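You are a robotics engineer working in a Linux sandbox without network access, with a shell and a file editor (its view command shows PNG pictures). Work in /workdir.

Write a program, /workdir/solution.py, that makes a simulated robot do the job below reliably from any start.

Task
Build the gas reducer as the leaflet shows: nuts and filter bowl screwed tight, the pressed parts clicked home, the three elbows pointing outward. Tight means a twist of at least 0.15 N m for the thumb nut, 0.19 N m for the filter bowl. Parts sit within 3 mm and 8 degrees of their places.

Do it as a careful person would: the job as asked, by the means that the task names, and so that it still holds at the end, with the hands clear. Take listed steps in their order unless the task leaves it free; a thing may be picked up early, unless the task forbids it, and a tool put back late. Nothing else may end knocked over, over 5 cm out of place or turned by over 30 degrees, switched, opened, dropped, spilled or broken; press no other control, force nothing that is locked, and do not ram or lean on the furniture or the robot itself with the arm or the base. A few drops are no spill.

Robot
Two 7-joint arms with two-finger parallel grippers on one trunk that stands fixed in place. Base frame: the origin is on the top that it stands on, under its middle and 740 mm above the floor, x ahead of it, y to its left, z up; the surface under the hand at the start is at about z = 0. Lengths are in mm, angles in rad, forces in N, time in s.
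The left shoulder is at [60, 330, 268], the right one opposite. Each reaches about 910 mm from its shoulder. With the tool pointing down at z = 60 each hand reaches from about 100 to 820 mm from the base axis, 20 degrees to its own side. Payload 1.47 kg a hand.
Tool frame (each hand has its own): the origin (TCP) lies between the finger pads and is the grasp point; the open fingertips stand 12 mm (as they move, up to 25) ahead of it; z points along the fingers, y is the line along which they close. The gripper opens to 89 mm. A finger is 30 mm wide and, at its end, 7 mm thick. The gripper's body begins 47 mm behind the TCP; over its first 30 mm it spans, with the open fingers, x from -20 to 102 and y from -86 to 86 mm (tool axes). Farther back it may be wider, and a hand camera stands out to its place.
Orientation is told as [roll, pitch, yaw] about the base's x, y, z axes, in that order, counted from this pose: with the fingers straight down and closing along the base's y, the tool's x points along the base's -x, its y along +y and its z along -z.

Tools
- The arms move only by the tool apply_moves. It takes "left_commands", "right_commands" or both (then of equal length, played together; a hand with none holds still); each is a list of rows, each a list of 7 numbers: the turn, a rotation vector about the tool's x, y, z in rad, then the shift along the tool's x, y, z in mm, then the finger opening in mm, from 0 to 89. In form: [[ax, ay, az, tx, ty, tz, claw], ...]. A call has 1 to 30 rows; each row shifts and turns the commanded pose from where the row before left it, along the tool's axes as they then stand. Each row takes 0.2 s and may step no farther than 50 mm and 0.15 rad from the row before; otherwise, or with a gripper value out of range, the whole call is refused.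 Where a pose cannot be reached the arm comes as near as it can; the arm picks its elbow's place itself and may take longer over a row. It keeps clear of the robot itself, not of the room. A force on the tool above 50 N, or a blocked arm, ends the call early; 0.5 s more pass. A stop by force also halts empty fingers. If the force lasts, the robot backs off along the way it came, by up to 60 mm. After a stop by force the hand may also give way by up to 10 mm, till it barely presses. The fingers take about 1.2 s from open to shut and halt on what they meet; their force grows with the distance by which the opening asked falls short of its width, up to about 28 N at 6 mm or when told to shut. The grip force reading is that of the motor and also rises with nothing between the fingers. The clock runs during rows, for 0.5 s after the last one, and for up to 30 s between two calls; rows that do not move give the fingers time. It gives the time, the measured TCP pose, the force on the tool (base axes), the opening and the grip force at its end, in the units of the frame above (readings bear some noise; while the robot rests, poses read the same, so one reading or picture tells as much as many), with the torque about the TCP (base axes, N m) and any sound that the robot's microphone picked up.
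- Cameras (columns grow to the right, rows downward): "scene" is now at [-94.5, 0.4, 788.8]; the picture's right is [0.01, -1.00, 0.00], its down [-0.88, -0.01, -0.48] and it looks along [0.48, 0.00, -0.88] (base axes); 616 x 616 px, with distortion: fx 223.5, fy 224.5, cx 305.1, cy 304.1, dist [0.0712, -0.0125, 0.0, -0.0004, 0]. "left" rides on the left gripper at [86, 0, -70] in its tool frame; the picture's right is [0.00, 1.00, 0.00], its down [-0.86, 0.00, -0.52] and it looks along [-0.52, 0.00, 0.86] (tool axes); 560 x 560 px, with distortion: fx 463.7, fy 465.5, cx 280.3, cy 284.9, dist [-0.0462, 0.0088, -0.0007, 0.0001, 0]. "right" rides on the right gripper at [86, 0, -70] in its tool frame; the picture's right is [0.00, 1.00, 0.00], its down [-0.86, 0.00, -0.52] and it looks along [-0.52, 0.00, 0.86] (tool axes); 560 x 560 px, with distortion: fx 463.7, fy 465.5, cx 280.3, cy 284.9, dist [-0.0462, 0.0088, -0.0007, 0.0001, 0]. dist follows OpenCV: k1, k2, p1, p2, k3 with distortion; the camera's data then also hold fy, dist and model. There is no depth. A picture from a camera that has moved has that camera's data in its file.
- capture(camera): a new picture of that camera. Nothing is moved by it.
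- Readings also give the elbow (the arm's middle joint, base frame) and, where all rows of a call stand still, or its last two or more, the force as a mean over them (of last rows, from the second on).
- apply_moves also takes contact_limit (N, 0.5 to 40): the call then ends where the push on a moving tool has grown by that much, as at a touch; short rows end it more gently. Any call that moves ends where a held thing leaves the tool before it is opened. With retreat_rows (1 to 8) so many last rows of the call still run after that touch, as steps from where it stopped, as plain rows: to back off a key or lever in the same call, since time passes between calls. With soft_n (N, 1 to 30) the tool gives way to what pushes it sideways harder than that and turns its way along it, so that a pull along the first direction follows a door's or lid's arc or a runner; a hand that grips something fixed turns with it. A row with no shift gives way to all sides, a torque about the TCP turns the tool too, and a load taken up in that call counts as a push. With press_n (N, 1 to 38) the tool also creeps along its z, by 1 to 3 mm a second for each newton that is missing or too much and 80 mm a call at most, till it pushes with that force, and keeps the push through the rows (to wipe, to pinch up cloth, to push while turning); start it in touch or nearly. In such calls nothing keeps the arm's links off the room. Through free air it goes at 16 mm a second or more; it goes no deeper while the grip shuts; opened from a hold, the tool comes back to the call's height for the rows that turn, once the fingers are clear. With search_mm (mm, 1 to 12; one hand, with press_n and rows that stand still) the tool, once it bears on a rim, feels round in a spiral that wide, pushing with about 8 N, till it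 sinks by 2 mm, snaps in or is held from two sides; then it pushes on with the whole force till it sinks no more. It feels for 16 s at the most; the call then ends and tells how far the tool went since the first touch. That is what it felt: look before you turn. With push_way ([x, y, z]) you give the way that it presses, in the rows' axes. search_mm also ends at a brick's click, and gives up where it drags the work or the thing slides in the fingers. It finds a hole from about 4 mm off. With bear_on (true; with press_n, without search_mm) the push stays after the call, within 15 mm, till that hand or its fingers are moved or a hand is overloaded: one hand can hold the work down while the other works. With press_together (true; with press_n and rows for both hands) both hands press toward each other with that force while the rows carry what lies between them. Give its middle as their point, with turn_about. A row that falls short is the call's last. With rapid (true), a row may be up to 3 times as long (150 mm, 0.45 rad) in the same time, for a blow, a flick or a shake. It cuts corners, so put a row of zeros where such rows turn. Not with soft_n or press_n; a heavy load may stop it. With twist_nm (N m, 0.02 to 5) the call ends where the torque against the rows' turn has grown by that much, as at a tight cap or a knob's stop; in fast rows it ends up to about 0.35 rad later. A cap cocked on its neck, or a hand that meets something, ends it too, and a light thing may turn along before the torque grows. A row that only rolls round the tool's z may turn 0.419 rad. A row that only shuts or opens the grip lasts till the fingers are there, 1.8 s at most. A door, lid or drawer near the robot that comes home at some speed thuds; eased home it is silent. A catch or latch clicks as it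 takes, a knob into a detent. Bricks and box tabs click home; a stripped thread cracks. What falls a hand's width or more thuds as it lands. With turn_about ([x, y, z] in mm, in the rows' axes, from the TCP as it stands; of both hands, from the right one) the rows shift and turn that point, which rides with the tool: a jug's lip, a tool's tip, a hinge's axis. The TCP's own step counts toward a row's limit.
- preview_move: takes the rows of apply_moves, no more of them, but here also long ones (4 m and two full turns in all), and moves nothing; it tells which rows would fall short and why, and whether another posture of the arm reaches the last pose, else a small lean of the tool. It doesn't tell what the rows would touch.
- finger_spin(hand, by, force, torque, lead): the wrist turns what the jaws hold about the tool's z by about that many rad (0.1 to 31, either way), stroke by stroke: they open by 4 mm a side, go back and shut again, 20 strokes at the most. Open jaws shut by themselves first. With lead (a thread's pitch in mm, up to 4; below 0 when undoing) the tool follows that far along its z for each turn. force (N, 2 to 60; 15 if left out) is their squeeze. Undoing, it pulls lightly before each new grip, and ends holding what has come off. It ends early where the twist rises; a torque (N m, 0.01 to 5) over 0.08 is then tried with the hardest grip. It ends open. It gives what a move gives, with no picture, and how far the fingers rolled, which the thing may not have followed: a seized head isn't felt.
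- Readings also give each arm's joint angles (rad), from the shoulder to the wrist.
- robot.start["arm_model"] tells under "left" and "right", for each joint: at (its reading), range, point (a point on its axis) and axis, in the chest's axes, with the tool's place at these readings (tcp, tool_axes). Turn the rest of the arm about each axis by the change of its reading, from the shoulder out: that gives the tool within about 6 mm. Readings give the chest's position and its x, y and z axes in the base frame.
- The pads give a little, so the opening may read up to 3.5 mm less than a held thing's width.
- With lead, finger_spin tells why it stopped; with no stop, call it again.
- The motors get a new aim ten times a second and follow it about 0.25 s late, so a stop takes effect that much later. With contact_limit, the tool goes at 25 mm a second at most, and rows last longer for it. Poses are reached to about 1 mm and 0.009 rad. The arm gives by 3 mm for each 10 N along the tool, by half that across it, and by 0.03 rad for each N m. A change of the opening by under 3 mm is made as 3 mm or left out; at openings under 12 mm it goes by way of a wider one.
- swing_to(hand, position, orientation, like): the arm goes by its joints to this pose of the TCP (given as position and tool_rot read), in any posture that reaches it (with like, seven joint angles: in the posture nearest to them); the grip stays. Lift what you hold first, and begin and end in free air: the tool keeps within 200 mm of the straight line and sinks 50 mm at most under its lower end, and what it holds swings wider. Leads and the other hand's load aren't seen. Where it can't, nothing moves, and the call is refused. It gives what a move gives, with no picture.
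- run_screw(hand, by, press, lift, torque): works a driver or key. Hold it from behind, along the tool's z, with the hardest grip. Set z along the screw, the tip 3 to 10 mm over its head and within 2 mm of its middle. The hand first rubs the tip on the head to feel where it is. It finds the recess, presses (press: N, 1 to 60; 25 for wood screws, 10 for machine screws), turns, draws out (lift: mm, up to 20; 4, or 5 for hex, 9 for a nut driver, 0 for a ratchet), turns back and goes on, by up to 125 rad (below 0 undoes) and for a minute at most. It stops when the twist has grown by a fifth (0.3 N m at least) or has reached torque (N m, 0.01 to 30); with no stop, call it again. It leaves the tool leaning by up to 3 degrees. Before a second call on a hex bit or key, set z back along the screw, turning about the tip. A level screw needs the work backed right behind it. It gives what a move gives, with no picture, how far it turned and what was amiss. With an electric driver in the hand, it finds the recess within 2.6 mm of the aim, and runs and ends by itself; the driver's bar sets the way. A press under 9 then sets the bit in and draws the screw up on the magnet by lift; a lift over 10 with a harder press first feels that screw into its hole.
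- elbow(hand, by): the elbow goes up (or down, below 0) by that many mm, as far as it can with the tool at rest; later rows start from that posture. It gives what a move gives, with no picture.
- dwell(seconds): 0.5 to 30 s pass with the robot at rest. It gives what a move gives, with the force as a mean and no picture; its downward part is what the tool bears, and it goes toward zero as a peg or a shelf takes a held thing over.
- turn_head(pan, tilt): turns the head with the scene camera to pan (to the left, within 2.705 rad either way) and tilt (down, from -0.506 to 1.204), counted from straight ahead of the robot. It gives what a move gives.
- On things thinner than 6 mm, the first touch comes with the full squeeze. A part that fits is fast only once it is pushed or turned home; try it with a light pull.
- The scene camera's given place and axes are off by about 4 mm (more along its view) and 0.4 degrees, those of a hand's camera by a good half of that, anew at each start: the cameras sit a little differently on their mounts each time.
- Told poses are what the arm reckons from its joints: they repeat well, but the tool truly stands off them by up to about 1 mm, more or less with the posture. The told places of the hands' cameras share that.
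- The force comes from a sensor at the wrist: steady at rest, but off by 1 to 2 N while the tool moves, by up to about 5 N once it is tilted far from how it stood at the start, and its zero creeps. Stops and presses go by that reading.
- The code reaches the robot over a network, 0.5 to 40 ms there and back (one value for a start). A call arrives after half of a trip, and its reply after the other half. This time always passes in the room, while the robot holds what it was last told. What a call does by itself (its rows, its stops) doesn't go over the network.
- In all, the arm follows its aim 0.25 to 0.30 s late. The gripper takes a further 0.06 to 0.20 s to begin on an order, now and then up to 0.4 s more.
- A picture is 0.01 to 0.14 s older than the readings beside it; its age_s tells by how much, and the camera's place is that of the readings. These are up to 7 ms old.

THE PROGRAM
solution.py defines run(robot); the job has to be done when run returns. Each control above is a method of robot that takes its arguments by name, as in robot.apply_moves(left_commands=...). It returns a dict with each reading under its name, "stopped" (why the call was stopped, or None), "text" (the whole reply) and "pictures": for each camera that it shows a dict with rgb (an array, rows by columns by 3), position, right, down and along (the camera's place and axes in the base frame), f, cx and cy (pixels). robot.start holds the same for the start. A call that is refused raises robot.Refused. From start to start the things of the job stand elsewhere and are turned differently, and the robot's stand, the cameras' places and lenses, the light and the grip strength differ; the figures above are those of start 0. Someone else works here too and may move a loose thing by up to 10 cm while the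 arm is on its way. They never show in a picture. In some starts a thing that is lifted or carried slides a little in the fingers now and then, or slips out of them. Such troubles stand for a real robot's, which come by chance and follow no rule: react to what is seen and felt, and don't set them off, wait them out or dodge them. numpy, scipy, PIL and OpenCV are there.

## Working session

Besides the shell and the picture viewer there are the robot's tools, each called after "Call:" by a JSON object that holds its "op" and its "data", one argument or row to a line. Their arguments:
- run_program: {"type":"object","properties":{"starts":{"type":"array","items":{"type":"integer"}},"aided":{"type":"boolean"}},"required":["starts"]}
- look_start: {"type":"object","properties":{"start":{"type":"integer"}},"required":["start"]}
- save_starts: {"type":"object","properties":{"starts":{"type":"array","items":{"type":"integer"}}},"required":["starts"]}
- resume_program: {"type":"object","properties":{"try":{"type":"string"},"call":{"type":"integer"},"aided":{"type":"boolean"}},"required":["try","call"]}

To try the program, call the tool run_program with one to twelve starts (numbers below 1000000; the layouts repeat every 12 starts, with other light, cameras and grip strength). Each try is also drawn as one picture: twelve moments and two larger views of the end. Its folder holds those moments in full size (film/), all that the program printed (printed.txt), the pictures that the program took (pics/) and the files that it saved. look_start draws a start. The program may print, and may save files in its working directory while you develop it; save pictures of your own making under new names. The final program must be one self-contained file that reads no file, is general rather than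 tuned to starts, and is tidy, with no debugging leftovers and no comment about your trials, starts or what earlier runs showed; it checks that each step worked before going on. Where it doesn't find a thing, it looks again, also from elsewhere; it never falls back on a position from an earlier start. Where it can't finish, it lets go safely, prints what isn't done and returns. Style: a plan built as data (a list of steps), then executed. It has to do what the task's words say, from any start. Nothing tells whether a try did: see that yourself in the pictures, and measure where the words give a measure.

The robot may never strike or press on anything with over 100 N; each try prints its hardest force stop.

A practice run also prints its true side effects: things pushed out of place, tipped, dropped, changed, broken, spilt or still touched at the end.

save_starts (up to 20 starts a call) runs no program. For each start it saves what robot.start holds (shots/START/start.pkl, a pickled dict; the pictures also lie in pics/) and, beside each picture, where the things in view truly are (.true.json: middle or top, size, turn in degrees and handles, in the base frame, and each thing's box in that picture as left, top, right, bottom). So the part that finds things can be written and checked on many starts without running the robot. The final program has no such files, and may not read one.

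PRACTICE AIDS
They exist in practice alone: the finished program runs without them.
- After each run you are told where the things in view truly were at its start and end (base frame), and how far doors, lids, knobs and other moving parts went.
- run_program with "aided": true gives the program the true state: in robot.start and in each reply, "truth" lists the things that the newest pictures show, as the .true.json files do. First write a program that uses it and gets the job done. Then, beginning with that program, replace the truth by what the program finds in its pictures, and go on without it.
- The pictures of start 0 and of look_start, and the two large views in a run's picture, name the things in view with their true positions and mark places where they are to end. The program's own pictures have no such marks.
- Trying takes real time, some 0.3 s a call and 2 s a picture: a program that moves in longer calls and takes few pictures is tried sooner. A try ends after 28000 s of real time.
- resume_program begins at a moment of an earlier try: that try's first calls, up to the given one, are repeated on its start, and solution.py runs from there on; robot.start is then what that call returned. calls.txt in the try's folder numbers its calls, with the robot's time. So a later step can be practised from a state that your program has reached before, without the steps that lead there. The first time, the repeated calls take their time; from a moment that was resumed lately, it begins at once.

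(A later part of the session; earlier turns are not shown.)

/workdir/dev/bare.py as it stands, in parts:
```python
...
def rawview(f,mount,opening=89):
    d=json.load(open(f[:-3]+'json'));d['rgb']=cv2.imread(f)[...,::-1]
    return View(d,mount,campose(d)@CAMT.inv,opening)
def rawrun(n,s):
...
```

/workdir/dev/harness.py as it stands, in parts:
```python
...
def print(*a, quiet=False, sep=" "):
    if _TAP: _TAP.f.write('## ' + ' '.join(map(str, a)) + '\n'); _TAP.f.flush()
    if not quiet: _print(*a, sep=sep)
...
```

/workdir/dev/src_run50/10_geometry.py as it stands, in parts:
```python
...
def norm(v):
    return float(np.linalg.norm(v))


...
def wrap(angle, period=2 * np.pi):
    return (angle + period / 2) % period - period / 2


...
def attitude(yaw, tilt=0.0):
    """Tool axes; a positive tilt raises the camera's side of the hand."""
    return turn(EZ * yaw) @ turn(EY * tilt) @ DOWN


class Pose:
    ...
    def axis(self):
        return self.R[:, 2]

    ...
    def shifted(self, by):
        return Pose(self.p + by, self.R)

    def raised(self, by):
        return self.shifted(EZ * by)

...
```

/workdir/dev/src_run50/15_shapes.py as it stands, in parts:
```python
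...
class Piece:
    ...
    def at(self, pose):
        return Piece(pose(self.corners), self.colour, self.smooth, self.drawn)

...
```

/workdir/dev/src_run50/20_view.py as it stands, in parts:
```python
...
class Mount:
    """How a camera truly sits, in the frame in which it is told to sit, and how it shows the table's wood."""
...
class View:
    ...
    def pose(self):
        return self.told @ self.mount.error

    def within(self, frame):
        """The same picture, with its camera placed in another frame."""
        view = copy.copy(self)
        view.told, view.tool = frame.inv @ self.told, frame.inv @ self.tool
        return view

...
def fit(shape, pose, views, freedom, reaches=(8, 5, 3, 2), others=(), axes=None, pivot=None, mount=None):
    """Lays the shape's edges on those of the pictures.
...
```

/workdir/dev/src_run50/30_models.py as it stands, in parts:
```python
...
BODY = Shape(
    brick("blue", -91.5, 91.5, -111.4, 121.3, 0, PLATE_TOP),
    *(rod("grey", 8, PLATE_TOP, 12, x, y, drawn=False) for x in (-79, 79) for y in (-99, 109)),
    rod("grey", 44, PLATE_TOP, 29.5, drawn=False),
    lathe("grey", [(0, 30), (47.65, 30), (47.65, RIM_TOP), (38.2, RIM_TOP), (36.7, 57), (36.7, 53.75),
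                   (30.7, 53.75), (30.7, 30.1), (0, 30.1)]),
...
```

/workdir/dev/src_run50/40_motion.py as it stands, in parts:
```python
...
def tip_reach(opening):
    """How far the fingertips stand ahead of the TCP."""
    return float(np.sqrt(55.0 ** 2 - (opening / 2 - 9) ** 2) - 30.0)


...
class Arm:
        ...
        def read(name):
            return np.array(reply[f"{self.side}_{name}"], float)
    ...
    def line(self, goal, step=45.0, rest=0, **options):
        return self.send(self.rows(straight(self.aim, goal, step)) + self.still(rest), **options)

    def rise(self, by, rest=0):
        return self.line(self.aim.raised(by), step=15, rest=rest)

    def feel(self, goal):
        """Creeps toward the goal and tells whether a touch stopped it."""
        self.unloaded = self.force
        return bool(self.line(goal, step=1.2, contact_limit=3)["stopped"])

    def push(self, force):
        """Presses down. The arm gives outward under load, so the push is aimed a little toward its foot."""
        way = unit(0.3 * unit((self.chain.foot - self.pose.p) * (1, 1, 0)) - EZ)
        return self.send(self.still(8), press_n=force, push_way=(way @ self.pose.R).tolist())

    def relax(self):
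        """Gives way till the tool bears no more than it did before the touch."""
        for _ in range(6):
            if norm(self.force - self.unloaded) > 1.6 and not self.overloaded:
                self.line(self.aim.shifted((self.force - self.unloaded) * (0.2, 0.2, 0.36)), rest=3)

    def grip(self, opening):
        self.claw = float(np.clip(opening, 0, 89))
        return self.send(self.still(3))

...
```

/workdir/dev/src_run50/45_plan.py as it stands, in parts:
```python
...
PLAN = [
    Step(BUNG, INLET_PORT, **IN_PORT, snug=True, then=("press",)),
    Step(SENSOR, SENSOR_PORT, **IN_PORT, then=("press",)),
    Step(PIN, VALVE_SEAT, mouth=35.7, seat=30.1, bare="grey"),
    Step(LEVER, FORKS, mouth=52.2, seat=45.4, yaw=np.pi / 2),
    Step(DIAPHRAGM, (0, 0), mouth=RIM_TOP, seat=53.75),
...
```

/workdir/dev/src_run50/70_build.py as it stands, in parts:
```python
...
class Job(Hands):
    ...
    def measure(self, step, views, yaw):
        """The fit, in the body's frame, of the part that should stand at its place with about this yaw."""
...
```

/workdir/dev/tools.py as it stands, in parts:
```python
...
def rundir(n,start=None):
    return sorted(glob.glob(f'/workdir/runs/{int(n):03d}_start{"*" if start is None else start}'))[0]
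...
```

View /tmp/a.png

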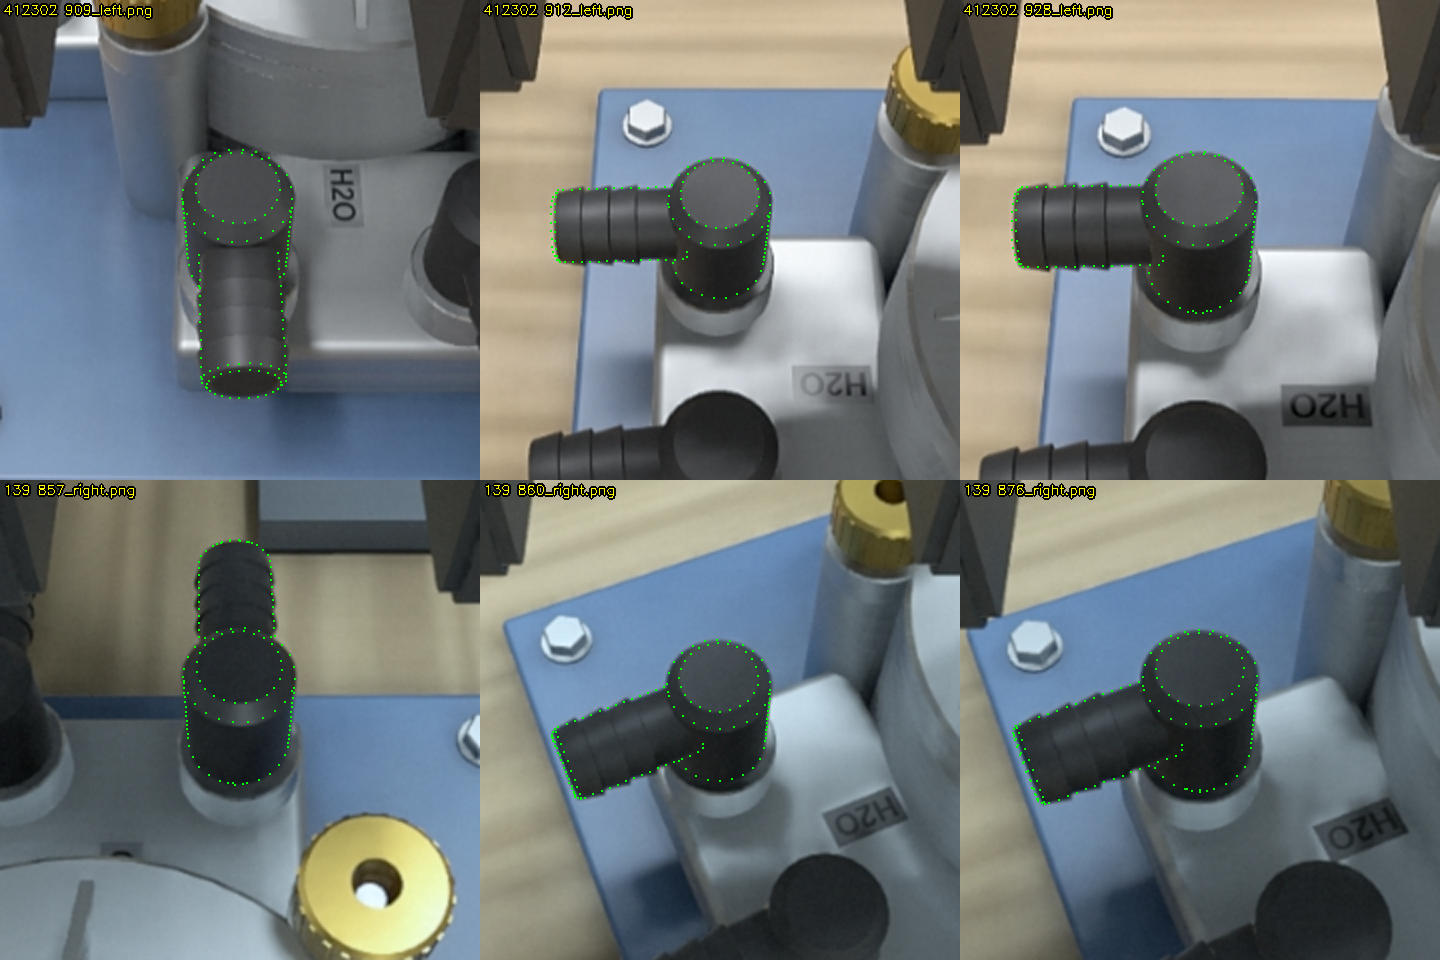

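```bash
cd /workdir && cat > /tmp/t4.py <<'EOF'
__name__='x'; exec(open('/workdir/dev/bare.py').read())
for run,s in((51,412302),(50,139)):
    F,mounts,body=rawrun(run,s)
    print(s,'body',body.p,round(body.yaw*57.3,2))
    j.built={d:d.at(d.seat) for d in PLAN[:18]}
    st=PLAN[17]
    caps=[l.split()[0] for l in open(rundir(run,s)+'/calls.txt') if 'capture' in l]
    for f,c in list(zip(F,caps))[-40:]:
        v=rawview(f,mounts['left' if 'left' in f else 'right'],45)
        if norm(v.tool.p-body(st.at(60).p))>140: continue
        b=fit(BODY,body,[v],(2,2,.7,0,0,.01),(8,5,3,2),[(d.kind.shape,body@p) for d,p in j.built.items()]); v=v.within(b.pose)
        m=j.measure(st,[v],st.yaw)
        print(c,os.path.basename(f),'tool',v.tool.p.round(),round(v.tool.yaw,2),round(v.tool.axis[2],2),'bodyyaw',round(b.pose.yaw*57.3,2),'elbow',m.pose.p-st.at(st.seat).p,m.pose.axis[:2]*57.3,round(wrap(m.pose.yaw-st.yaw)*57.3,1),round(m.score,2))
EOF
python3 /tmp/t4.py
```

```text
412302 body [344.84   0.12   0.08] -0.06
715 777_right.png tool [-72.  -1. 116.] -2.36 -1.0 bodyyaw -0.04 elbow [0. 0. 0.] [0. 0.] -20.1 0.0
745 808_right.png tool [  87. -194.   88.] -3.82 -0.58 bodyyaw -0.06 elbow [0. 0. 0.] [0. 0.] -20.1 0.0
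748 811_right.png tool [  87. -196.   27.] -3.83 -0.59 bodyyaw -0.06 elbow [0. 0. 0.] [0. 0.] -20.1 0.0
753 816_right.png tool [ 39. -90.  95.] -3.14 -0.81 bodyyaw -0.07 elbow [0.04 0.05 5.08] [-0.15  0.05] -3.0 0.34
766 829_right.png tool [ 41. -90. 118.] -3.08 -0.81 bodyyaw -0.01 elbow [-0.04 -0.2   1.46] [ 0.14 -0.12] -1.8 0.68
769 832_right.png tool [ 20. -81. 136.] -3.14 -1.0 bodyyaw -0.03 elbow [ 0.09 -0.13  1.45] [ 0.51 -0.47] -1.2 0.68
780 843_right.png tool [ 21. -80. 116.] -3.14 -1.0 bodyyaw -0.05 elbow [0.08 0.11 0.12] [ 0.2  -0.19] 6.0 0.69
819 883_left.png tool [150. -87.  90.] -4.57 -0.58 bodyyaw -0.09 elbow [0. 0. 0.] [0. 0.] -20.1 0.0
822 886_left.png tool [150. -89.  28.] -4.57 -0.58 bodyyaw -0.11 elbow [0. 0. 0.] [0. 0.] -20.1 0.0
828 892_left.png tool [ -2. -90.  93.] -3.15 -0.81 bodyyaw 0.11 elbow [ 0.87 -0.01  0.64] [ 1.6  -0.62] 3.4 0.61
834 898_left.png tool [ -3. -91. 116.] -3.14 -0.81 bodyyaw 0.12 elbow [0.39 0.23 1.11] [ 2.35 -1.29] 4.2 0.66
837 901_left.png tool [-24. -80. 118.] 1.48 -1.0 bodyyaw 0.13 elbow [-0.03 -0.15  0.04] [ 0.15 -0.19] 6.7 0.6
845 909_left.png tool [-22. -80. 123.] -4.71 -1.0 bodyyaw 0.14 elbow [-0.02 -0.17  0.15] [ 0.11 -0.21] 6.5 0.61
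848 912_left.png tool [-21. -80. 137.] -3.15 -1.0 bodyyaw 0.14 elbow [ 0.19 -0.09  1.41] [ 0.49 -0.12] 6.7 0.63
863 928_left.png tool [-22. -80. 116.] -3.14 -1.0 bodyyaw 0.11 elbow [ 0.28 -0.04  1.91] [ 0.63 -0.18] 6.7 0.59
139 body [345.97  99.5    0.85] -0.25
638 696_left.png tool [-89. -20. 111.] 1.24 -0.58 bodyyaw 0.3 elbow [0. 0. 0.] [0. 0.] -20.1 0.0
645 703_left.png tool [-89. -18. 112.] 1.23 -0.58 bodyyaw 0.27 elbow [0. 0. 0.] [0. 0.] -20.1 0.0
648 706_left.png tool [-69.   2. 116.] -3.53 -1.0 bodyyaw 0.3 elbow [0. 0. 0.] [0. 0.] -20.1 0.0
656 714_left.png tool [-70.  -0. 124.] -3.14 -1.0 bodyyaw 0.3 elbow [ 1.81 -0.78  0.32] [-1.37  0.49] -20.1 0.83
673 732_left.png tool [-71.  -1. 115.] 1.18 -1.0 bodyyaw 0.41 elbow [0. 0. 0.] [0. 0.] -20.1 0.0
691 750_right.png tool [ 42. -89.  96.] -3.13 -0.82 bodyyaw -0.28 elbow [0.01 0.03 5.33] [-0.06 -0.05] -2.0 0.3
698 757_right.png tool [ 40. -90. 118.] -3.14 -0.82 bodyyaw -0.28 elbow [ 0.02 -0.05  0.97] [0.1 0. ] -5.2 0.67
701 760_right.png tool [ 22. -82. 117.] -1.66 -1.0 bodyyaw -0.29 elbow [0.11 0.04 1.72] [0.25 0.11] -4.2 0.74
709 768_right.png tool [ 23. -81. 124.] -1.57 -1.0 bodyyaw -0.29 elbow [0.14 0.18 1.94] [0.15 0.04] 2.0 0.73
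712 771_right.png tool [ 21. -79. 137.] -3.53 -1.0 bodyyaw -0.32 elbow [0.05 0.04 1.  ] [ 0.13 -0.38] 1.5 0.71
725 785_right.png tool [ 21. -79. 117.] -3.53 -1.0 bodyyaw -0.29 elbow [0.07 0.06 0.41] [ 0.23 -0.36] 3.4 0.68
740 800_right.png tool [ -3. -91.  96.] -3.15 -0.82 bodyyaw -0.28 elbow [0.55 0.11 0.44] [ 1.52 -0.63] 0.9 0.62
779 839_right.png tool [ -3. -91.  95.] -3.15 -0.82 bodyyaw -0.28 elbow [0.66 0.01 0.46] [ 1.45 -0.42] 1.3 0.62
785 846_right.png tool [ -5. -90. 118.] -3.15 -0.82 bodyyaw -0.24 elbow [0.34 0.13 0.91] [ 2.1  -0.79] 2.1 0.69
788 849_right.png tool [-22. -81. 117.] -1.66 -1.0 bodyyaw -0.34 elbow [-0.06  0.01  0.2 ] [-0.04  0.05] 5.1 0.63
796 857_right.png tool [-21. -82. 124.] -1.57 -1.0 bodyyaw -0.32 elbow [0.03 0.02 0.14] [-0.06  0.06] 5.1 0.65
799 860_right.png tool [-23. -80. 137.] -3.53 -1.0 bodyyaw -0.35 elbow [ 0.09 -0.01  1.17] [ 0.16 -0.29] 4.3 0.56
815 876_right.png tool [-23. -79. 117.] -3.53 -1.0 bodyyaw -0.34 elbow [ 0.07 -0.    0.89] [ 0.14 -0.25] 4.2 0.52
```

```bash
cd /workdir && cat dev/build.sh dev/harness.py dev/r117.py; sed -n 760,782p runs/051_start412302/calls.txt; cat shots/1000/pics/000_scene.true.json | head -c 900
```

```text
#!/bin/bash
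# build.sh [experiment.py]: development build with the logging harness
cd /workdir; cat dev/src/*.py $1 dev/harness.py > solution.py; python3 -m py_compile solution.py


# ================= development harness (not part of the final program)
import pickle as _pk, time as _tm, sys as _sys
np.set_printoptions(precision=2, suppress=True, linewidth=170)
class _Tap:
    def __init__(s, robot):
        s._r = robot; s.start = robot.start; s.Refused = robot.Refused; s.n = 0; s.shots = []; s.f = open('log.txt', 'w'); s.truth = {}; s.t0=_tm.time(); s.wait=0
    def __getattr__(s, name):
        fn = getattr(s._r, name)
        def call(**kw):
            short = {k: (v if not k.endswith('commands') else (len(v), np.round(np.sum(v, 0)[:6], 2).tolist(), v[-1][6])) for k, v in kw.items()}
            t=_tm.time()
            try: r = fn(**kw)
            except s.Refused as e:
                s.f.write(f'REFUSED {name} {short} {e}\n'); raise
            finally: s.wait+=_tm.time()-t
            s.n += 1
            h = kw.get('hand') or next((k[:-9] for k in kw if k.endswith('_commands')), None)
            extra = [l for l in r['text'].split('\n') if not l.startswith(('left_', 'right_', 'time', 'chest', 'head', 'left joints', 'right joints'))]
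            st = ''
            if h and h + '_position' in r:
                st = ' '.join(str(r[h + '_' + k]).replace(' ', '') for k in ('position', 'tool_rot', 'wrist_force', 'moment', 'grip_width', 'grip_force')) + ' q' + str(np.round(r[h + '_joint angles'], 1).tolist()).replace(' ', '')
            if name == 'capture': st = f'#{len(s.shots)}'; extra = []; s.shots.append(dict(n=s.n, cam=kw['camera'], truth=r.get('truth')))
            s.f.write(f"{s.n} t{r.get('time')} {name} {str(short).replace(' ','').replace('_commands','')} -> {st} {' | '.join(extra)}\n"); s.f.flush()
            return r
        return call
_TAP = None
_look = Arm.look
def _look2(self):
    v = _look(self); v.index = len(_TAP.shots) - 1; v.truth = _TAP.shots[-1]['truth']
    _TAP.shots[-1].update(tool=(self.pose.p, self.pose.R), opening=self.width, q=self.q, mount=(self.mount.error.p, self.mount.error.R), by=_sys._getframe(1).f_code.co_name)
    return v
Arm.look = _look2
_prepare = Job.prepare
def _prepare2(self):
    _prepare(self); P = lambda p: (p.p, p.R)
    _pk.dump(dict(start={k: v for k, v in self.robot.start.items() if k != 'pictures'}, outline=self.outline, fixtures={n: P(self.fixtures[s]) for n, s in (('BODY', BODY), ('BLOCK', BLOCK), ('LEAFLET', LEAFLET)) if s in self.fixtures},
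                  loose=[(p.kind.name, P(p.pose), p.whole) for p in self.loose]), open('state.pkl', 'wb'))
Job.prepare = _prepare2
_print = print
def print(*a, quiet=False, sep=" "):
    if _TAP: _TAP.f.write('## ' + ' '.join(map(str, a)) + '\n'); _TAP.f.flush()
    if not quiet: _print(*a, sep=sep)
def dbg(*a): print(*a, quiet=True)
_inner = run
def run(robot):
    global _TAP
    _TAP = _Tap(robot)
    try: _inner(_TAP)
    finally:
        _pk.dump(_TAP.shots, open('shots.pkl', 'wb')); print(f'real {_tm.time()-_TAP.t0:.0f}s, in calls {_TAP.wait:.0f}s, pictures {len(_TAP.shots)}')


def restore(robot, built):
    job = Job(robot)
    job.outline = np.array([[-75.0, -490.0], [750.0, -490.0], [750.0, 705.0], [-75.0, 705.0]], np.float32)
    job.fixtures = {BODY:Pose([343.9324232204027, 100.56392704294787, 0.1788140677221352],[[0.9999983665044846, 0.0018074812206836056, 0.0], [-0.0018074812206836026, 0.9999983665044846, 0.0], [0.0, 0.0, 1.0]]),BLOCK:Pose([257.6442848578476, -155.67888829864322, 0.0],[[0.9984889948621961, 0.054952043993664476, 0.0], [-0.05495204399366447, 0.9984889948621958, 0.0], [0.0, 0.0, 1.0]]),LEAFLET:Pose([517.9526994551431, 81.33439596772607, 0.0],[[0.9998483705118938, -0.017413672349933695, 0.0], [0.017413672349933698, 0.9998483705118936, 0.0], [0.0, 0.0, 1.0]])}
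    job.arms[0].mount.error = Pose([-1.1018962965818184, 2.6118190379747057, 0.12543119855396354],[[0.9999693955469794, 0.002589691149484257, 0.007382511033423845], [-0.0025898158452958586, 0.999996646394449, 7.330936134905256e-06], [-0.007382467290533436, -2.6450055828092084e-05, 0.9999727488672371]])
    job.arms[1].mount.error = Pose([-1.467697780389923, -2.1716282545686965, 0.9332212143612797],[[0.9999758931507782, -0.006879935740322056, -0.0009378707334063925], [0.006880347158774312, 0.9999762350137269, 0.00043615449818622335], [0.0009348477300008733, -0.00044259686011138, 0.9999994650837275]])
    job.fixtures[BODY]=Pose([345.95318558500327, 99.68523519123424, 1.1358651410252798],[[0.9999793764838084, -0.006422352143325236, 0.0], [0.006422352143325231, 0.9999793764838086, 0.0], [0.0, 0.0, 1.0]])
    job.arms[0].mount.error=Pose([0.17660795656021933, 1.3554370425830122, 0.7368916141170168],[[0.9999695327025937, 0.007254334151260057, 0.0028824126314954644], [-0.007271285870927543, 0.999956070877198, 0.005914788045207549], [-0.0028393781607231857, -0.005935566683842697, 0.9999783532556102]])
    job.arms[1].mount.error=Pose([0.04949542801973464, -0.981319583394772, 0.8629618722189034],[[0.9999752931586853, 0.0016583320481389162, 0.006831032646665464], [-0.0016811840434059248, 0.9999930058519981, 0.003340938086499249], [-0.006825444484712379, -0.0033523397655576977, 0.9999710871448647]])
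    KN = {k.name: k for k in KINDS}
    job.loose = [Part(KN["gas elbow"],Pose([177.30579433697375, -305.5854628502496, 9.07568727768701],[[0.901721461066653, 0.11562890844290062, 0.41656735611918105], [0.41318415893230215, 0.05298313874744175, -0.9091048552372138], [-0.12718984809813777, 0.9918783910040448, 2.83276944882399e-16]]),{KN["gas elbow"]:1.},True),Part(KN["thumb nut"],Pose([27.69350066438811, -135.21121190581982, 0.0],[[1.0, 0.0, 0.0], [0.0, 1.0, 0.0], [0.0, 0.0, 1.0]]),{KN["thumb nut"]:1.},True),Part(KN["water elbow"],Pose([440.1385656382153, -73.71340899359197, 9.118136499591975],[[0.981154813615658, 0.08209662726171833, 0.17491533812411572], [0.1743062217363903, 0.01458480630855517, -0.9845834776639948], [-0.08338208910076302, 0.9965176502286311, 6.123233995736766e-17]]),{KN["water elbow"]:1.},True),Part(KN["water elbow"],Pose([308.3224830680187, -32.185886703569444, 9.118136499591975],[[0.16386118002469027, 0.013710833430637278, 0.9863881217490169], [0.9829531732987633, 0.08224710225561081, -0.16443379601665412], [-0.08338208910076302, 0.9965176502286311, 6.123233995736766e-17]]),{KN["water elbow"]:1.},True),Part(KN["inlet bung"],Pose([312.8300184056965, -236.52370851941743, 8.799999999993048],[[1.2169777448632493e-06, -0.9680525275248969, 0.25074749041850497], [-3.1522474936186746e-07, 0.2507474904183068, 0.9680525275256617], [-0.9999999999992099, -1.257140196677639e-06, 6.123233995736766e-17]]),{KN["inlet bung"]:1.},True),Part(KN["temperature sensor"],Pose([381.69736082575, -65.4752106927646, 9.280155417133278],[[-0.014929710600554619, -0.9363771236016789, 0.35067789513573633], [-0.039825755516757363, 0.3509955589378033, 0.9355298107508168], [-0.9990950970447725, 1.177215894407417e-06, -0.042532188513066255]]),{KN["temperature sensor"]:1.},True),Part(KN["thumb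 nut"],Pose([473.8581250110525, 97.33146686131008, 0.0],[[1.0, 0.0, 0.0], [0.0, 1.0, 0.0], [0.0, 0.0, 1.0]]),{KN["thumb nut"]:1.},True),Part(KN["thumb nut"],Pose([512.3915002030401, -315.09315451535684, 0.0],[[1.0, 0.0, 0.0], [0.0, 1.0, 0.0], [0.0, 0.0, 1.0]]),{KN["thumb nut"]:1.},True),Part(KN["thumb nut"],Pose([360.12436670890764, -109.69282526254075, 0.0],[[1.0, 0.0, 0.0], [0.0, 1.0, 0.0], [0.0, 0.0, 1.0]]),{KN["thumb nut"]:1.},True),Part(KN["valve lever"],Pose([386.82830528456714, 246.4660339261395, 0.0],[[-0.022581116935877946, -0.999745014070052, 0.0], [0.9997450140700519, -0.022581116935877946, 0.0], [0.0, 0.0, 1.0]]),{KN["valve lever"]:1.},True),Part(KN["diaphragm"],Pose([182.75468253811746, 464.99544951643213, 0.0],[[1.0, 0.0, 0.0], [0.0, 1.0, 0.0], [0.0, 0.0, 1.0]]),{KN["diaphragm"]:1.},True),Part(KN["filter element"],Pose([270.5241575579125, 302.8050156770602, 0.0],[[1.0, 0.0, 0.0], [0.0, 1.0, 0.0], [0.0, 0.0, 1.0]]),{KN["filter element"]:1.},True),Part(KN["filter bowl"],Pose([450.2526944727691, 14.644021853134609, 18.77999999991492],[[-1.6956824734429694e-06, 0.5633048329129497, 0.8262491544407403], [-2.4872078630498614e-06, 0.8262491544369969, -0.5633048329155017], [-0.9999999999954692, -3.0102395261438457e-06, -1.6081226496766364e-16]]),{KN["filter bowl"]:1.},True),Part(KN["adjuster cap"],Pose([147.62198803396942, 7.018653265679691, 0.0],[[1.0, 0.0, 0.0], [0.0, 1.0, 0.0], [0.0, 0.0, 1.0]]),{KN["adjuster cap"]:1.},True),Part(KN["valve pin"],Pose([345.27122340923836, 345.82281697320127, 0.0],[[1.0, 0.0, 0.0], [0.0, 1.0, 0.0], [0.0, 0.0, 1.0]]),{KN["valve pin"]:1.},True),Part(KN["ring magnet"],Pose([210.0666559415361, 159.0729574569582, 0.0],[[1.0, 0.0, 0.0], [0.0, 1.0, 0.0], [0.0, 0.0, 1.0]]),{KN["ring magnet"]:1.},True),Part(KN["main spring"],Pose([145.7705345134345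, 107.77746427114606, 0.0],[[1.0, 0.0, 0.0], [0.0, 1.0, 0.0], [0.0, 0.0, 1.0]]),{KN["main spring"]:1.},True),Part(KN["spring seat"],Pose([190.45632172764115, 256.37764430303514, 0.0],[[1.0, 0.0, 0.0], [0.0, 1.0, 0.0], [0.0, 0.0, 1.0]]),{KN["spring seat"]:1.},True),Part(KN["cover"],Pose([451.32603953813083, 484.71608585871974, 0.0],[[0.04085073263335683, -0.9991652604265812, 0.0], [0.9991652604265813, 0.04085073263335683, 0.0], [0.0, 0.0, 0.9999999999999998]]),{KN["cover"]:1.},False)]
    job.loose = [p for p in job.loose if any(s.kind is p.kind for s in PLAN[built:])]
    job.built = {s: s.at(s.seat) for s in PLAN[:built]}
    return job
760 2068.3 s apply_moves
761 2069.6 s apply_moves
762 2070.9 s apply_moves
763 2072.3 s apply_moves
764 2073.8 s apply_moves
765 2076.6 s apply_moves
766 2076.6 s capture
767 2077.6 s preview_move
768 2079.8 s apply_moves
769 2079.8 s capture
770 2082.1 s apply_moves
771 2083.7 s apply_moves
772 2085.9 s apply_moves
773 2088.1 s apply_moves
774 2090.2 s apply_moves
775 2091.6 s apply_moves
776 2092.9 s apply_moves
777 2094.2 s apply_moves
778 2095.8 s apply_moves
779 2097.7 s apply_moves
780 2097.7 s capture
781 2098.8 s preview_move
782 2101.4 s apply_moves
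{"time_s": 0.0, "things": [{"name": "valve pin", "centre": [431.0, 526.0, 7.0], "size": [12.0, 12.0, 14.0], "yaw": 172.0, "tilt": 0, "foot_top_z": [0.0, 15.0]}, {"name": "diaphragm", "centre": [254.0, 494.0, 11.0], "size": [72.0, 72.0, 22.0], "yaw": 110.0, "tilt": 0, "foot_top_z": [0.0, 22.0]}, {"name": "main spring", "centre": [195.0, 83.0, 15.0], "size": [25.0, 24.0, 30.0], "yaw": 133.0, "tilt": 0, "foot_top_z": [0.0, 30.0], "box": [320, 297, 328, 306]}, {"name": "reducer cover", "centre": [341.0, 652.0, 27.0], "size": [99.0, 99.0, 53.0], "yaw": 143.0, "tilt": 0, "foot_top_z": [0.0, 53.0]}, {"name": "ring magnet", "centre": [437.0, 438.0, 5.0], "size": [21.0, 21.0, 10.0], "yaw": -14.0, "tilt": 0, "foot_top_z": [0.0, 10.0], "box": [262, 217, 268, 223]}, {"name": "thumb nut", "centre": [373.0, -151.0, 7.0], "size": [20.0, 20.0, 13.0], "yaw": 161.0, "tilt": 0, "foot_top_z": [0.0, 13.0], "
```

```bash
cd /workdir && cat > dev/e19.py <<'EOF'


def run(robot):
    arm = Arm(robot, "right")
    step = PLAN[17]
    def show(tag):
        r = robot.capture(camera="right")
        t = [t for t in r["truth"] if t["name"] == "water elbow" and t["centre"][2] > 35]
        print(tag, arm.pose.p, round(arm.pose.yaw * 57.3, 2), arm.force, arm.clicks, [(u["centre"], u["yaw"], u["tilt"], u["foot_top_z"]) for u in t])
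    show("start")
    tool = Pose((*arm.pose.p[:2], step.seat + 1.46 + 2 * step.kind.shape.half[2] + tip_reach(0)), arm.pose.R)
    arm.grip(0)
    arm.line(tool.raised(6), step=15, rest=2)
    show("over")
    arm.feel(tool.raised(-5))
    show("felt")
    for force in (12, 17, 21, *range(24, 39, 2), 38):
        if not arm.clicks:
            arm.push(force)
            show(f"push {force}")
    arm.push(15)
    show("15")
    arm.relax()
    show("relaxed")
    arm.line(tool.raised(25), step=10, rest=2)
    arm.grip(50)
    show("end")
EOF
dev/build.sh dev/e19.py
```

```text
(no output)
```

Call:
{"op": "resume_program", "data": {
  "try": "runs/051_start412302",
  "call": 769,
  "aided": true
}}

```text
start 412302: the program ran to its end; ended at 2102 s after 21 calls; force stops 0; side effects: none; picture: runs/052_start412302/film.png
truly, at the start (base frame, mm): valve lever middle [97.0, 220.0, 4.0], turned -69.0 degrees; diaphragm middle [142.0, 127.0, 11.0], turned 129.0 degrees; main spring middle [386.0, -187.0, 15.0], turned 12.0 degrees; spring seat middle [33.0, 189.0, 7.0], turned -140.0 degrees; reducer cover middle [328.0, 413.0, 27.0], turned -25.0 degrees; filter element middle [357.0, 218.0, 13.0], turned 23.0 degrees; ring magnet middle [522.0, 265.0, 5.0], turned -71.0 degrees; thumb nut middle [428.0, -229.0, 7.0], turned -84.0 degrees; thumb nut middle [521.0, -306.0, 7.0], turned 123.0 degrees; thumb nut middle [418.0, -286.0, 7.0], turned -175.0 degrees; thumb nut middle [134.0, -1.0, 7.0], turned -20.0 degrees; adjuster cap middle [519.0, -362.0, 7.0], turned -65.0 degrees; filter bowl middle [475.0, 117.0, 19.0], turned 113.0 degrees; water elbow middle [385.0, -364.0, 9.0], turned 23.0 degrees; water elbow middle [351.0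, -292.0, 9.0], turned -139.0 degrees; temperature sensor middle [125.0, -89.0, 8.0], turned 155.0 degrees
truly, at the end (base frame, mm): reducer cover middle [345.0, 0.0, 86.0], turned -90.0 degrees; ring magnet middle [345.0, 88.0, 69.0], turned -71.0 degrees; thumb nut middle [306.0, -39.0, 73.0], turned -98.0 degrees; thumb nut middle [384.0, -39.0, 73.0], turned 114.0 degrees; thumb nut middle [306.0, 39.0, 73.0], turned 172.0 degrees; thumb nut middle [384.0, 39.0, 73.0], turned -29.0 degrees; adjuster cap middle [345.0, 0.0, 111.0], turned -66.0 degrees; filter bowl middle [345.0, 88.0, 57.0], turned 119.0 degrees; water elbow middle [385.0, -364.0, 9.0], turned 23.0 degrees; water elbow middle [367.0, -90.0, 49.0], turned -91.0 degrees; gas elbow middle [263.0, 0.0, 49.0], turned -90.0 degrees; temperature sensor middle [417.0, -17.0, 50.0], turned -160.0 degrees; inlet bung middle [417.0, 19.0, 44.0], turned -44.0 degrees; parts plate middle [265.0, -250.0, 7.0], turned -90.0 degrees; leaflet middle [633.0, -52.0, 133.0], turned -89.0 degrees
start [366.3 -81.  135.2] -179.81 [-0.1 -1.  -0.9] 0 [([367.0, -91.0, 50.0], -91.0, 0, [33.0, 66.0])]
over [365.9 -81.9  96.8] -179.81 [-0.3 -1.  -0.7] 0 [([367.0, -91.0, 50.0], -91.0, 0, [33.0, 66.0])]
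felt [366.8 -80.4  90.2] -179.81 [ 0.  -0.9 -0.4] 0 [([367.0, -90.0, 50.0], -91.0, 0, [33.0, 66.0])]
push 12 [367.  -80.2  90. ] -179.81 [-2.6 -1.7 13.4] 0 [([367.0, -90.0, 50.0], -91.0, 0, [33.0, 66.0])]
push 17 [367.  -80.1  89.9] -179.81 [-3.5 -2.9 19.1] 0 [([367.0, -90.0, 50.0], -91.0, 0, [33.0, 66.0])]
push 21 [366.4 -80.6  89. ] -179.81 [-5.5 -2.6 23.8] 1 [([367.0, -90.0, 49.0], -91.0, 0, [32.0, 65.0])]
15 [366.4 -80.6  89. ] -179.92 [-2.5 -2.4 17.1] 1 [([367.0, -90.0, 49.0], -91.0, 0, [32.0, 65.0])]
relaxed [364.5 -82.6  89.2] -179.81 [-0.5 -1.2  0.1] 1 [([367.0, -90.0, 49.0], -91.0, 0, [32.0, 65.0])]
end [365.9 -81.  115.1] -179.81 [ 0.  -0.8 -0.9] 1 [([367.0, -90.0, 49.0], -91.0, 0, [32.0, 65.0])]
real 32s, in calls 32s, pictures 9
```

```bash
cd /workdir && python3 - <<'EOF'
__name__='x'; exec(open('/workdir/dev/bare.py').read())
for n in (829,832,843):
    v=rawview(f'/workdir/runs/051_start412302/pics/{n}_right.png',Mount()); print(v.tool.p)
EOF
python3 - <<'EOF'
s=open('/workdir/dev/e19.py').read()
s=s.replace("    arm.grip(0)\n","    tool = tool.shifted(OFF)\n    arm.grip(0)\n").replace("def run(robot):","OFF = (0.4, 0.9, 0)\n\n\ndef run(robot):")
s=s.replace('[(u["centre"], u["yaw"], u["tilt"], u["foot_top_z"]) for u in t]','[(u["yaw"], u["tilt"]) for u in t]')
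open('/workdir/dev/e19.py','w').write(s)
EOF
dev/build.sh dev/e19.py
```

```text
[385.65 -90.97 117.75]
[364.89 -81.52 136.06]
[365.43 -80.34 116.23]
```

Call:
{"op": "resume_program", "data": {
  "try": "runs/051_start412302",
  "call": 769,
  "aided": true
}}

```text
start 412302: the program ran to its end; ended at 2102 s after 21 calls; force stops 0; side effects: none; picture: runs/053_start412302/film.png
truly, at the start (base frame, mm): valve lever middle [97.0, 220.0, 4.0], turned -69.0 degrees; diaphragm middle [142.0, 127.0, 11.0], turned 129.0 degrees; main spring middle [386.0, -187.0, 15.0], turned 12.0 degrees; spring seat middle [33.0, 189.0, 7.0], turned -140.0 degrees; reducer cover middle [328.0, 413.0, 27.0], turned -25.0 degrees; filter element middle [357.0, 218.0, 13.0], turned 23.0 degrees; ring magnet middle [522.0, 265.0, 5.0], turned -71.0 degrees; thumb nut middle [428.0, -229.0, 7.0], turned -84.0 degrees; thumb nut middle [521.0, -306.0, 7.0], turned 123.0 degrees; thumb nut middle [418.0, -286.0, 7.0], turned -175.0 degrees; thumb nut middle [134.0, -1.0, 7.0], turned -20.0 degrees; adjuster cap middle [519.0, -362.0, 7.0], turned -65.0 degrees; filter bowl middle [475.0, 117.0, 19.0], turned 113.0 degrees; water elbow middle [385.0, -364.0, 9.0], turned 23.0 degrees; water elbow middle [351.0, -292.0, 9.0], turned -139.0 degrees; temperature sensor middle [125.0, -89.0, 8.0], turned 155.0 degrees
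truly, at the end (base frame, mm): reducer cover middle [345.0, 0.0, 86.0], turned -90.0 degrees; thumb nut middle [306.0, -39.0, 73.0], turned -98.0 degrees; thumb nut middle [384.0, -39.0, 73.0], turned 114.0 degrees; thumb nut middle [306.0, 39.0, 73.0], turned 172.0 degrees; thumb nut middle [384.0, 39.0, 73.0], turned -29.0 degrees; adjuster cap middle [345.0, 0.0, 111.0], turned -66.0 degrees; filter bowl middle [345.0, 88.0, 57.0], turned 119.0 degrees; water elbow middle [385.0, -364.0, 9.0], turned 23.0 degrees; water elbow middle [367.0, -90.0, 49.0], turned -91.0 degrees; gas elbow middle [263.0, 0.0, 49.0], turned -90.0 degrees; temperature sensor middle [417.0, -17.0, 50.0], turned -160.0 degrees; inlet bung middle [417.0, 19.0, 44.0], turned -44.0 degrees; parts plate middle [265.0, -250.0, 7.0], turned -90.0 degrees; leaflet middle [633.0, -52.0, 133.0], turned -89.0 degrees
start [366.1 -81.1 135.2] -179.81 [-0.1 -1.  -0.9] 0 [(-91.0, 0)]
over [366.9 -80.4  96.6] -179.92 [-0.3 -1.  -0.8] 0 [(-91.0, 0)]
felt [367.2 -80.3  90.3] -179.92 [-0.2 -0.9 -0.4] 0 [(-91.0, 0)]
push 12 [367.7 -80.   90.1] -179.81 [-2.8 -1.2 13. ] 0 [(-91.0, 0)]
push 17 [367.4 -79.8  90. ] -179.92 [-3.6 -2.8 19.3] 0 [(-91.0, 0)]
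push 21 [367.  -80.   88.9] -179.81 [-5.5 -2.5 23.7] 1 [(-91.0, 0)]
15 [367.1 -79.9  88.9] -179.92 [-2.5 -2.4 17.1] 1 [(-91.0, 0)]
relaxed [365.1 -82.1  89.2] -179.92 [-0.6 -1.3  0.2] 1 [(-91.0, 0)]
end [366.3 -80.5 114.7] -179.93 [-0.2 -0.9 -1. ] 1 [(-91.0, 0)]
real 33s, in calls 33s, pictures 9
```

```bash
cd /workdir && grep -v "capture\|^##" runs/053_start412302/log.txt | cut -c1-330; python3 - <<'EOF'
import glob,collections
# number of calls between the two captures round each press, and the durations, for the last three presses of each run
for D in sorted(glob.glob('/workdir/runs/05[01]_*')):
    L=[l.split() for l in open(D+'/calls.txt')]
    caps=[i for i,l in enumerate(L) if l[3]=='capture']; out=[]
    for a,b in zip(caps,caps[1:]):
        seg=L[a:b]
        if len(seg)>8 and all(l[3]=='apply_moves' for l in seg[1:]):
            d=[round(float(y[1])-float(x[1]),1) for x,y in zip(seg,seg[1:])]
            if 1.35<d[-2]<1.65 and 1.7<d[-1]<2.3 and d[0]>1.7 and 1.3<d[1]<1.8: out.append((d[2],sum(2.0<=x<=2.35 for x in d[3:-2])-1))
    print(D[-10:],out)
EOF
```

```text
2 t2082.0 apply_moves {'right':(3,[0.0,0.0,0.0,0.0,0.0,0.0],0.0)} -> [366.3,-81.0,135.1] [-0.004,-0.008,-3.138] [-0.2,-1.0,-0.8] [0.12,-0.03,0.0] 0.0 23.0 q[0.3,-0.1,0.4,2.4,0.1,0.8,0.6] 
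3 t2083.5 apply_moves {'right':(5,[0.0,0.0,0.0,0.51,-0.64,38.68],0.0)} -> [366.9,-80.4,96.6] [-0.002,-0.003,-3.14] [-0.3,-1.0,-0.8] [0.12,-0.05,0.01] 0.0 23.0 q[0.3,-0.0,0.4,2.5,0.0,0.7,0.7] 
5 t2085.6 apply_moves {'right':(10,[0.0,-0.01,-0.0,-0.34,-0.17,11.18],0.0),'contact_limit':3} -> [367.2,-80.3,90.3] [-0.002,-0.003,-3.14] [-0.2,-0.9,-0.4] [0.11,-0.02,0.01] 0.0 22.7 q[0.3,-0.0,0.4,2.5,0.0,0.7,0.7] stopped in row 8 (right hand): the force on the tool changed by as much as was asked; the commanded pose now lies on
7 t2087.7 apply_moves {'right':(8,[0.0,0.0,0.0,0.0,0.0,0.0],0.0),'press_n':12,'push_way':[-0.22041525403034698,0.1827770705020036,0.9581282055599047]} -> [367.7,-80.0,90.1] [-0.007,-0.003,-3.138] [-2.8,-1.2,13.0] [0.09,0.03,0.01] 0.0 22.1 q[0.3,-0.0,0.4,2.5,0.0,0.7,0.7] 
9 t2089.9 apply_moves {'right':(8,[0.0,0.0,0.0,0.0,0.0,0.0],0.0),'press_n':17,'push_way':[-0.22081404556258552,0.1870719655088305,0.9572069979910023]} -> [367.4,-79.8,90.0] [-0.007,-0.002,-3.14] [-3.6,-2.8,19.3] [0.04,0.07,0.01] 0.0 21.7 q[0.3,-0.0,0.4,2.5,0.0,0.7,0.7] 
11 t2092.0 apply_moves {'right':(8,[0.0,0.0,0.0,0.0,0.0,0.0],0.0),'press_n':21,'push_way':[-0.22125414270333857,0.18771128149400465,0.9569801874315313]} -> [367.0,-80.0,88.9] [-0.009,-0.002,-3.138] [-5.5,-2.5,23.7] [0.04,0.1,-0.01] 0.0 21.7 q[0.3,-0.0,0.4,2.5,0.0,0.6,0.7] heard: snap
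13 t2094.2 apply_moves {'right':(8,[0.0,0.0,0.0,0.0,0.0,0.0],0.0),'press_n':15,'push_way':[-0.2215713385206185,0.18923310345119543,0.9566070115279369]} -> [367.1,-79.9,88.9] [-0.007,-0.002,-3.14] [-2.5,-2.4,17.1] [0.06,0.04,0.01] 0.0 22.3 q[0.3,-0.0,0.4,2.5,0.0,0.6,0.7] 
15 t2095.6 apply_moves {'right':(4,[0.0,0.0,0.0,-0.45,0.23,-6.44],0.0)} -> [365.6,-81.3,89.1] [-0.002,-0.003,-3.14] [1.6,0.1,2.4] [0.13,-0.09,0.02] 0.0 22.3 q[0.3,-0.0,0.4,2.5,0.0,0.7,0.7] 
16 t2096.9 apply_moves {'right':(4,[0.0,0.0,0.0,0.38,-0.22,-1.15],0.0)} -> [365.2,-81.8,89.2] [0.0,-0.007,-3.14] [0.9,0.6,1.6] [0.14,-0.07,0.02] 0.0 22.4 q[0.3,-0.0,0.4,2.5,0.0,0.7,0.7] 
17 t2098.2 apply_moves {'right':(4,[0.0,0.0,0.0,0.23,-0.32,-0.87],0.0)} -> [365.1,-82.1,89.2] [0.002,-0.01,-3.14] [-0.6,-1.3,0.2] [0.08,-0.02,0.01] 0.0 22.2 q[0.3,-0.0,0.4,2.5,0.0,0.7,0.7] 
19 t2099.8 apply_moves {'right':(5,[0.01,0.0,-0.0,1.16,-1.9,-26.23],0.0)} -> [366.3,-80.5,114.8] [-0.007,-0.009,-3.14] [-0.1,-1.0,-1.1] [0.13,-0.02,0.0] 0.0 22.8 q[0.3,-0.1,0.4,2.5,0.1,0.7,0.6] 
20 t2101.8 apply_moves {'right':(3,[0.0,0.0,0.0,0.0,0.0,0.0],50.0)} -> [366.3,-80.5,114.7] [-0.007,-0.009,-3.14] [-0.2,-0.9,-1.0] [0.11,-0.04,0.0] 50.0 0.1 q[0.3,-0.1,0.4,2.5,0.1,0.7,0.6] 
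0_start123 [(2.0, 2), (2.2, 2), (2.1, 3), (2.3, 3), (2.1, 2)]
0_start132 [(1.7, 4), (2.0, 1), (2.2, 3), (1.7, 2), (2.1, 2)]
0_start133 [(2.0, 1), (2.4, 3), (2.3, 5), (2.6, 3), (2.1, 4)]
0_start134 [(1.9, 1), (1.8, 2), (1.8, 3), (2.1, 4), (2.2, 4), (2.3, 2)]
0_start136 [(1.8, 4), (1.9, 2), (1.9, 3), (2.0, 5), (2.0, 5)]
0_start137 [(2.1, 2), (2.0, 1), (2.5, 2), (2.1, 1), (2.0, 3)]
0_start138 [(1.7, 4), (2.1, 2), (1.9, 3), (2.2, 6), (2.3, 2), (2.0, 4)]
0_start139 [(2.1, 2), (2.0, 4), (1.8, 4), (2.3, 3), (2.2, 5)]
0_start140 [(1.9, 2), (2.2, 3), (2.3, 3), (2.1, 4), (1.9, 2)]
0_start141 [(1.9, 4), (2.1, 3), (1.8, 5), (2.2, 3), (2.2, 4)]
0_start142 [(1.6, 2), (1.6, 1), (1.9, 2), (1.9, 3), (2.2, 4), (2.2, 2)]
0_start143 [(2.1, 3), (1.9, 3), (1.9, 3), (2.0, 4), (2.2, 4)]
tart103467 [(2.0, 1), (2.1, 4), (1.8, 3), (2.0, 3), (2.0, 1)]
tart230008 [(2.0, 2), (2.1, 2), (2.1, 4), (2.2, 4), (2.1, 3)]
start24144 [(1.8, 2), (2.0, 4), (1.8, 5), (1.9, 5), (2.0, 2)]
tart348917 [(2.0, 2), (2.0, 4), (1.8, 2), (2.2, 4), (2.0, 5)]
tart412302 [(1.7, 4), (1.8, 3), (2.2, 2), (1.9, 1), (2.2, 1), (2.0, 5)]
start51745 [(2.1, 2), (2.4, 4), (2.1, 3), (2.0, 3), (1.8, 4)]
tart567799 [(2.2, 2), (2.3, 2), (2.2, 3), (2.6, 4), (2.1, 1)]
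tart630020 [(2.1, 3), (1.7, 3), (2.0, 6), (2.4, 4), (2.1, 3)]
tart745101 [(2.0, 2), (1.8, 2), (1.9, 3), (2.1, 3), (2.0, 3), (2.2, 3)]
start77186 [(1.8, 4), (1.9, 2), (2.0, 3), (2.1, 4), (2.1, 2)]
tart888010 [(1.9, 1), (1.8, 3), (2.0, 3), (2.0, 1), (1.9, 2)]
tart960011 [(2.1, 3), (2.5, 2), (1.9, 4), (2.2, 1), (2.0, 3)]
```

```bash
cd /workdir && cat > dev/e20.py <<'EOF'


FORCES = (12, 17, 21, *range(24, 39, 2), 38)


def run(robot):
    arm = Arm(robot, "right")
    arm.claw = 0.0
    def show(tag, r=None):
        r = r or robot.capture(camera="right")
        t = [t for t in r.get("truth") or [] if t["name"] == "water elbow" and t["centre"][2] > 35]
        print(tag, arm.pose.p, round(arm.pose.yaw * 57.3, 2), arm.force, arm.clicks, [(u["centre"], u["yaw"], u["tilt"]) for u in t])
    show("start", robot.start)
    for force in FORCES:
        if not arm.clicks:
            arm.push(force)
            show(f"push {force}")
    arm.push(15)
    show("15")
    arm.relax()
    arm.rise(25, rest=2)
    arm.grip(50)
    show("end")
EOF
dev/build.sh dev/e20.py
```

```text
(no output)
```

Call:
{"op": "resume_program", "data": {
  "try": "runs/051_start412302",
  "call": 772,
  "aided": true
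}}

```text
start 412302: the program ran to its end; ended at 2099 s after 11 calls; force stops 0; side effects: none; picture: runs/054_start412302/film.png
truly, at the start (base frame, mm): valve lever middle [97.0, 220.0, 4.0], turned -69.0 degrees; diaphragm middle [142.0, 127.0, 11.0], turned 129.0 degrees; main spring middle [386.0, -187.0, 15.0], turned 12.0 degrees; spring seat middle [33.0, 189.0, 7.0], turned -140.0 degrees; reducer cover middle [328.0, 413.0, 27.0], turned -25.0 degrees; filter element middle [357.0, 218.0, 13.0], turned 23.0 degrees; ring magnet middle [522.0, 265.0, 5.0], turned -71.0 degrees; thumb nut middle [428.0, -229.0, 7.0], turned -84.0 degrees; thumb nut middle [521.0, -306.0, 7.0], turned 123.0 degrees; thumb nut middle [418.0, -286.0, 7.0], turned -175.0 degrees; thumb nut middle [134.0, -1.0, 7.0], turned -20.0 degrees; adjuster cap middle [519.0, -362.0, 7.0], turned -65.0 degrees; filter bowl middle [475.0, 117.0, 19.0], turned 113.0 degrees; water elbow middle [385.0, -364.0, 9.0], turned 23.0 degrees; water elbow middle [351.0, -292.0, 9.0], turned -139.0 degrees; temperature sensor middle [125.0, -89.0, 8.0], turned 155.0 degrees
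truly, at the end (base frame, mm): reducer cover middle [345.0, 0.0, 86.0], turned -90.0 degrees; thumb nut middle [306.0, -39.0, 73.0], turned -98.0 degrees; thumb nut middle [384.0, -39.0, 73.0], turned 114.0 degrees; thumb nut middle [306.0, 39.0, 73.0], turned 172.0 degrees; thumb nut middle [384.0, 39.0, 73.0], turned -29.0 degrees; adjuster cap middle [345.0, 0.0, 111.0], turned -66.0 degrees; filter bowl middle [345.0, 88.0, 57.0], turned 119.0 degrees; water elbow middle [385.0, -364.0, 9.0], turned 23.0 degrees; water elbow middle [368.0, -90.0, 49.0], turned -84.0 degrees; gas elbow middle [263.0, 0.0, 49.0], turned -90.0 degrees; temperature sensor middle [417.0, -17.0, 50.0], turned -160.0 degrees; inlet bung middle [417.0, 19.0, 44.0], turned -44.0 degrees; parts plate middle [265.0, -250.0, 7.0], turned -90.0 degrees; leaflet middle [633.0, -52.0, 133.0], turned -89.0 degrees
start [367.  -79.6  90.3] -180.33 [ 0.  -0.7  0.2] 0 [([368.0, -91.0, 50.0], -84.0, 0)]
push 12 [367.  -80.   88.9] -180.28 [-2.2 -0.5 13.5] 1 [([368.0, -90.0, 49.0], -84.0, 0)]
15 [367.  -80.   88.9] -180.28 [-3.1 -1.5 16.2] 1 [([368.0, -90.0, 49.0], -84.0, 0)]
end [364.9 -81.6 113.9] -180.33 [-0.3 -1.  -0.9] 1 [([368.0, -90.0, 49.0], -84.0, 0)]
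real 18s, in calls 18s, pictures 3
```

```bash
cd /workdir && cat > dev/e20.py <<'EOF'


def run(robot):
    arm = Arm(robot, "right")
    arm.claw = 0.0
    def show(tag, r=None):
        r = r or robot.capture(camera="right")
        t = [t for t in r.get("truth") or [] if t["name"] == "water elbow" and t["centre"][2] > 35]
        print(tag, arm.pose.p, round(arm.pose.yaw * 57.3, 2), arm.force, arm.clicks, [(u["centre"], u["yaw"], u["tilt"]) for u in t])
    show("start", robot.start)
    step = PLAN[17]
    tool = Pose((366.7, -80.2, step.seat + 1.46 + 2 * step.kind.shape.half[2] + tip_reach(0)), attitude(np.pi - 0.0005))
    arm.feel(tool.raised(-5))
    show("felt")
    for force in (12, 17, 21, *range(24, 39, 2), 38):
        if not arm.clicks:
            arm.push(force)
            show(f"push {force}")
EOF
dev/build.sh dev/e20.py
```

```text
(no output)
```

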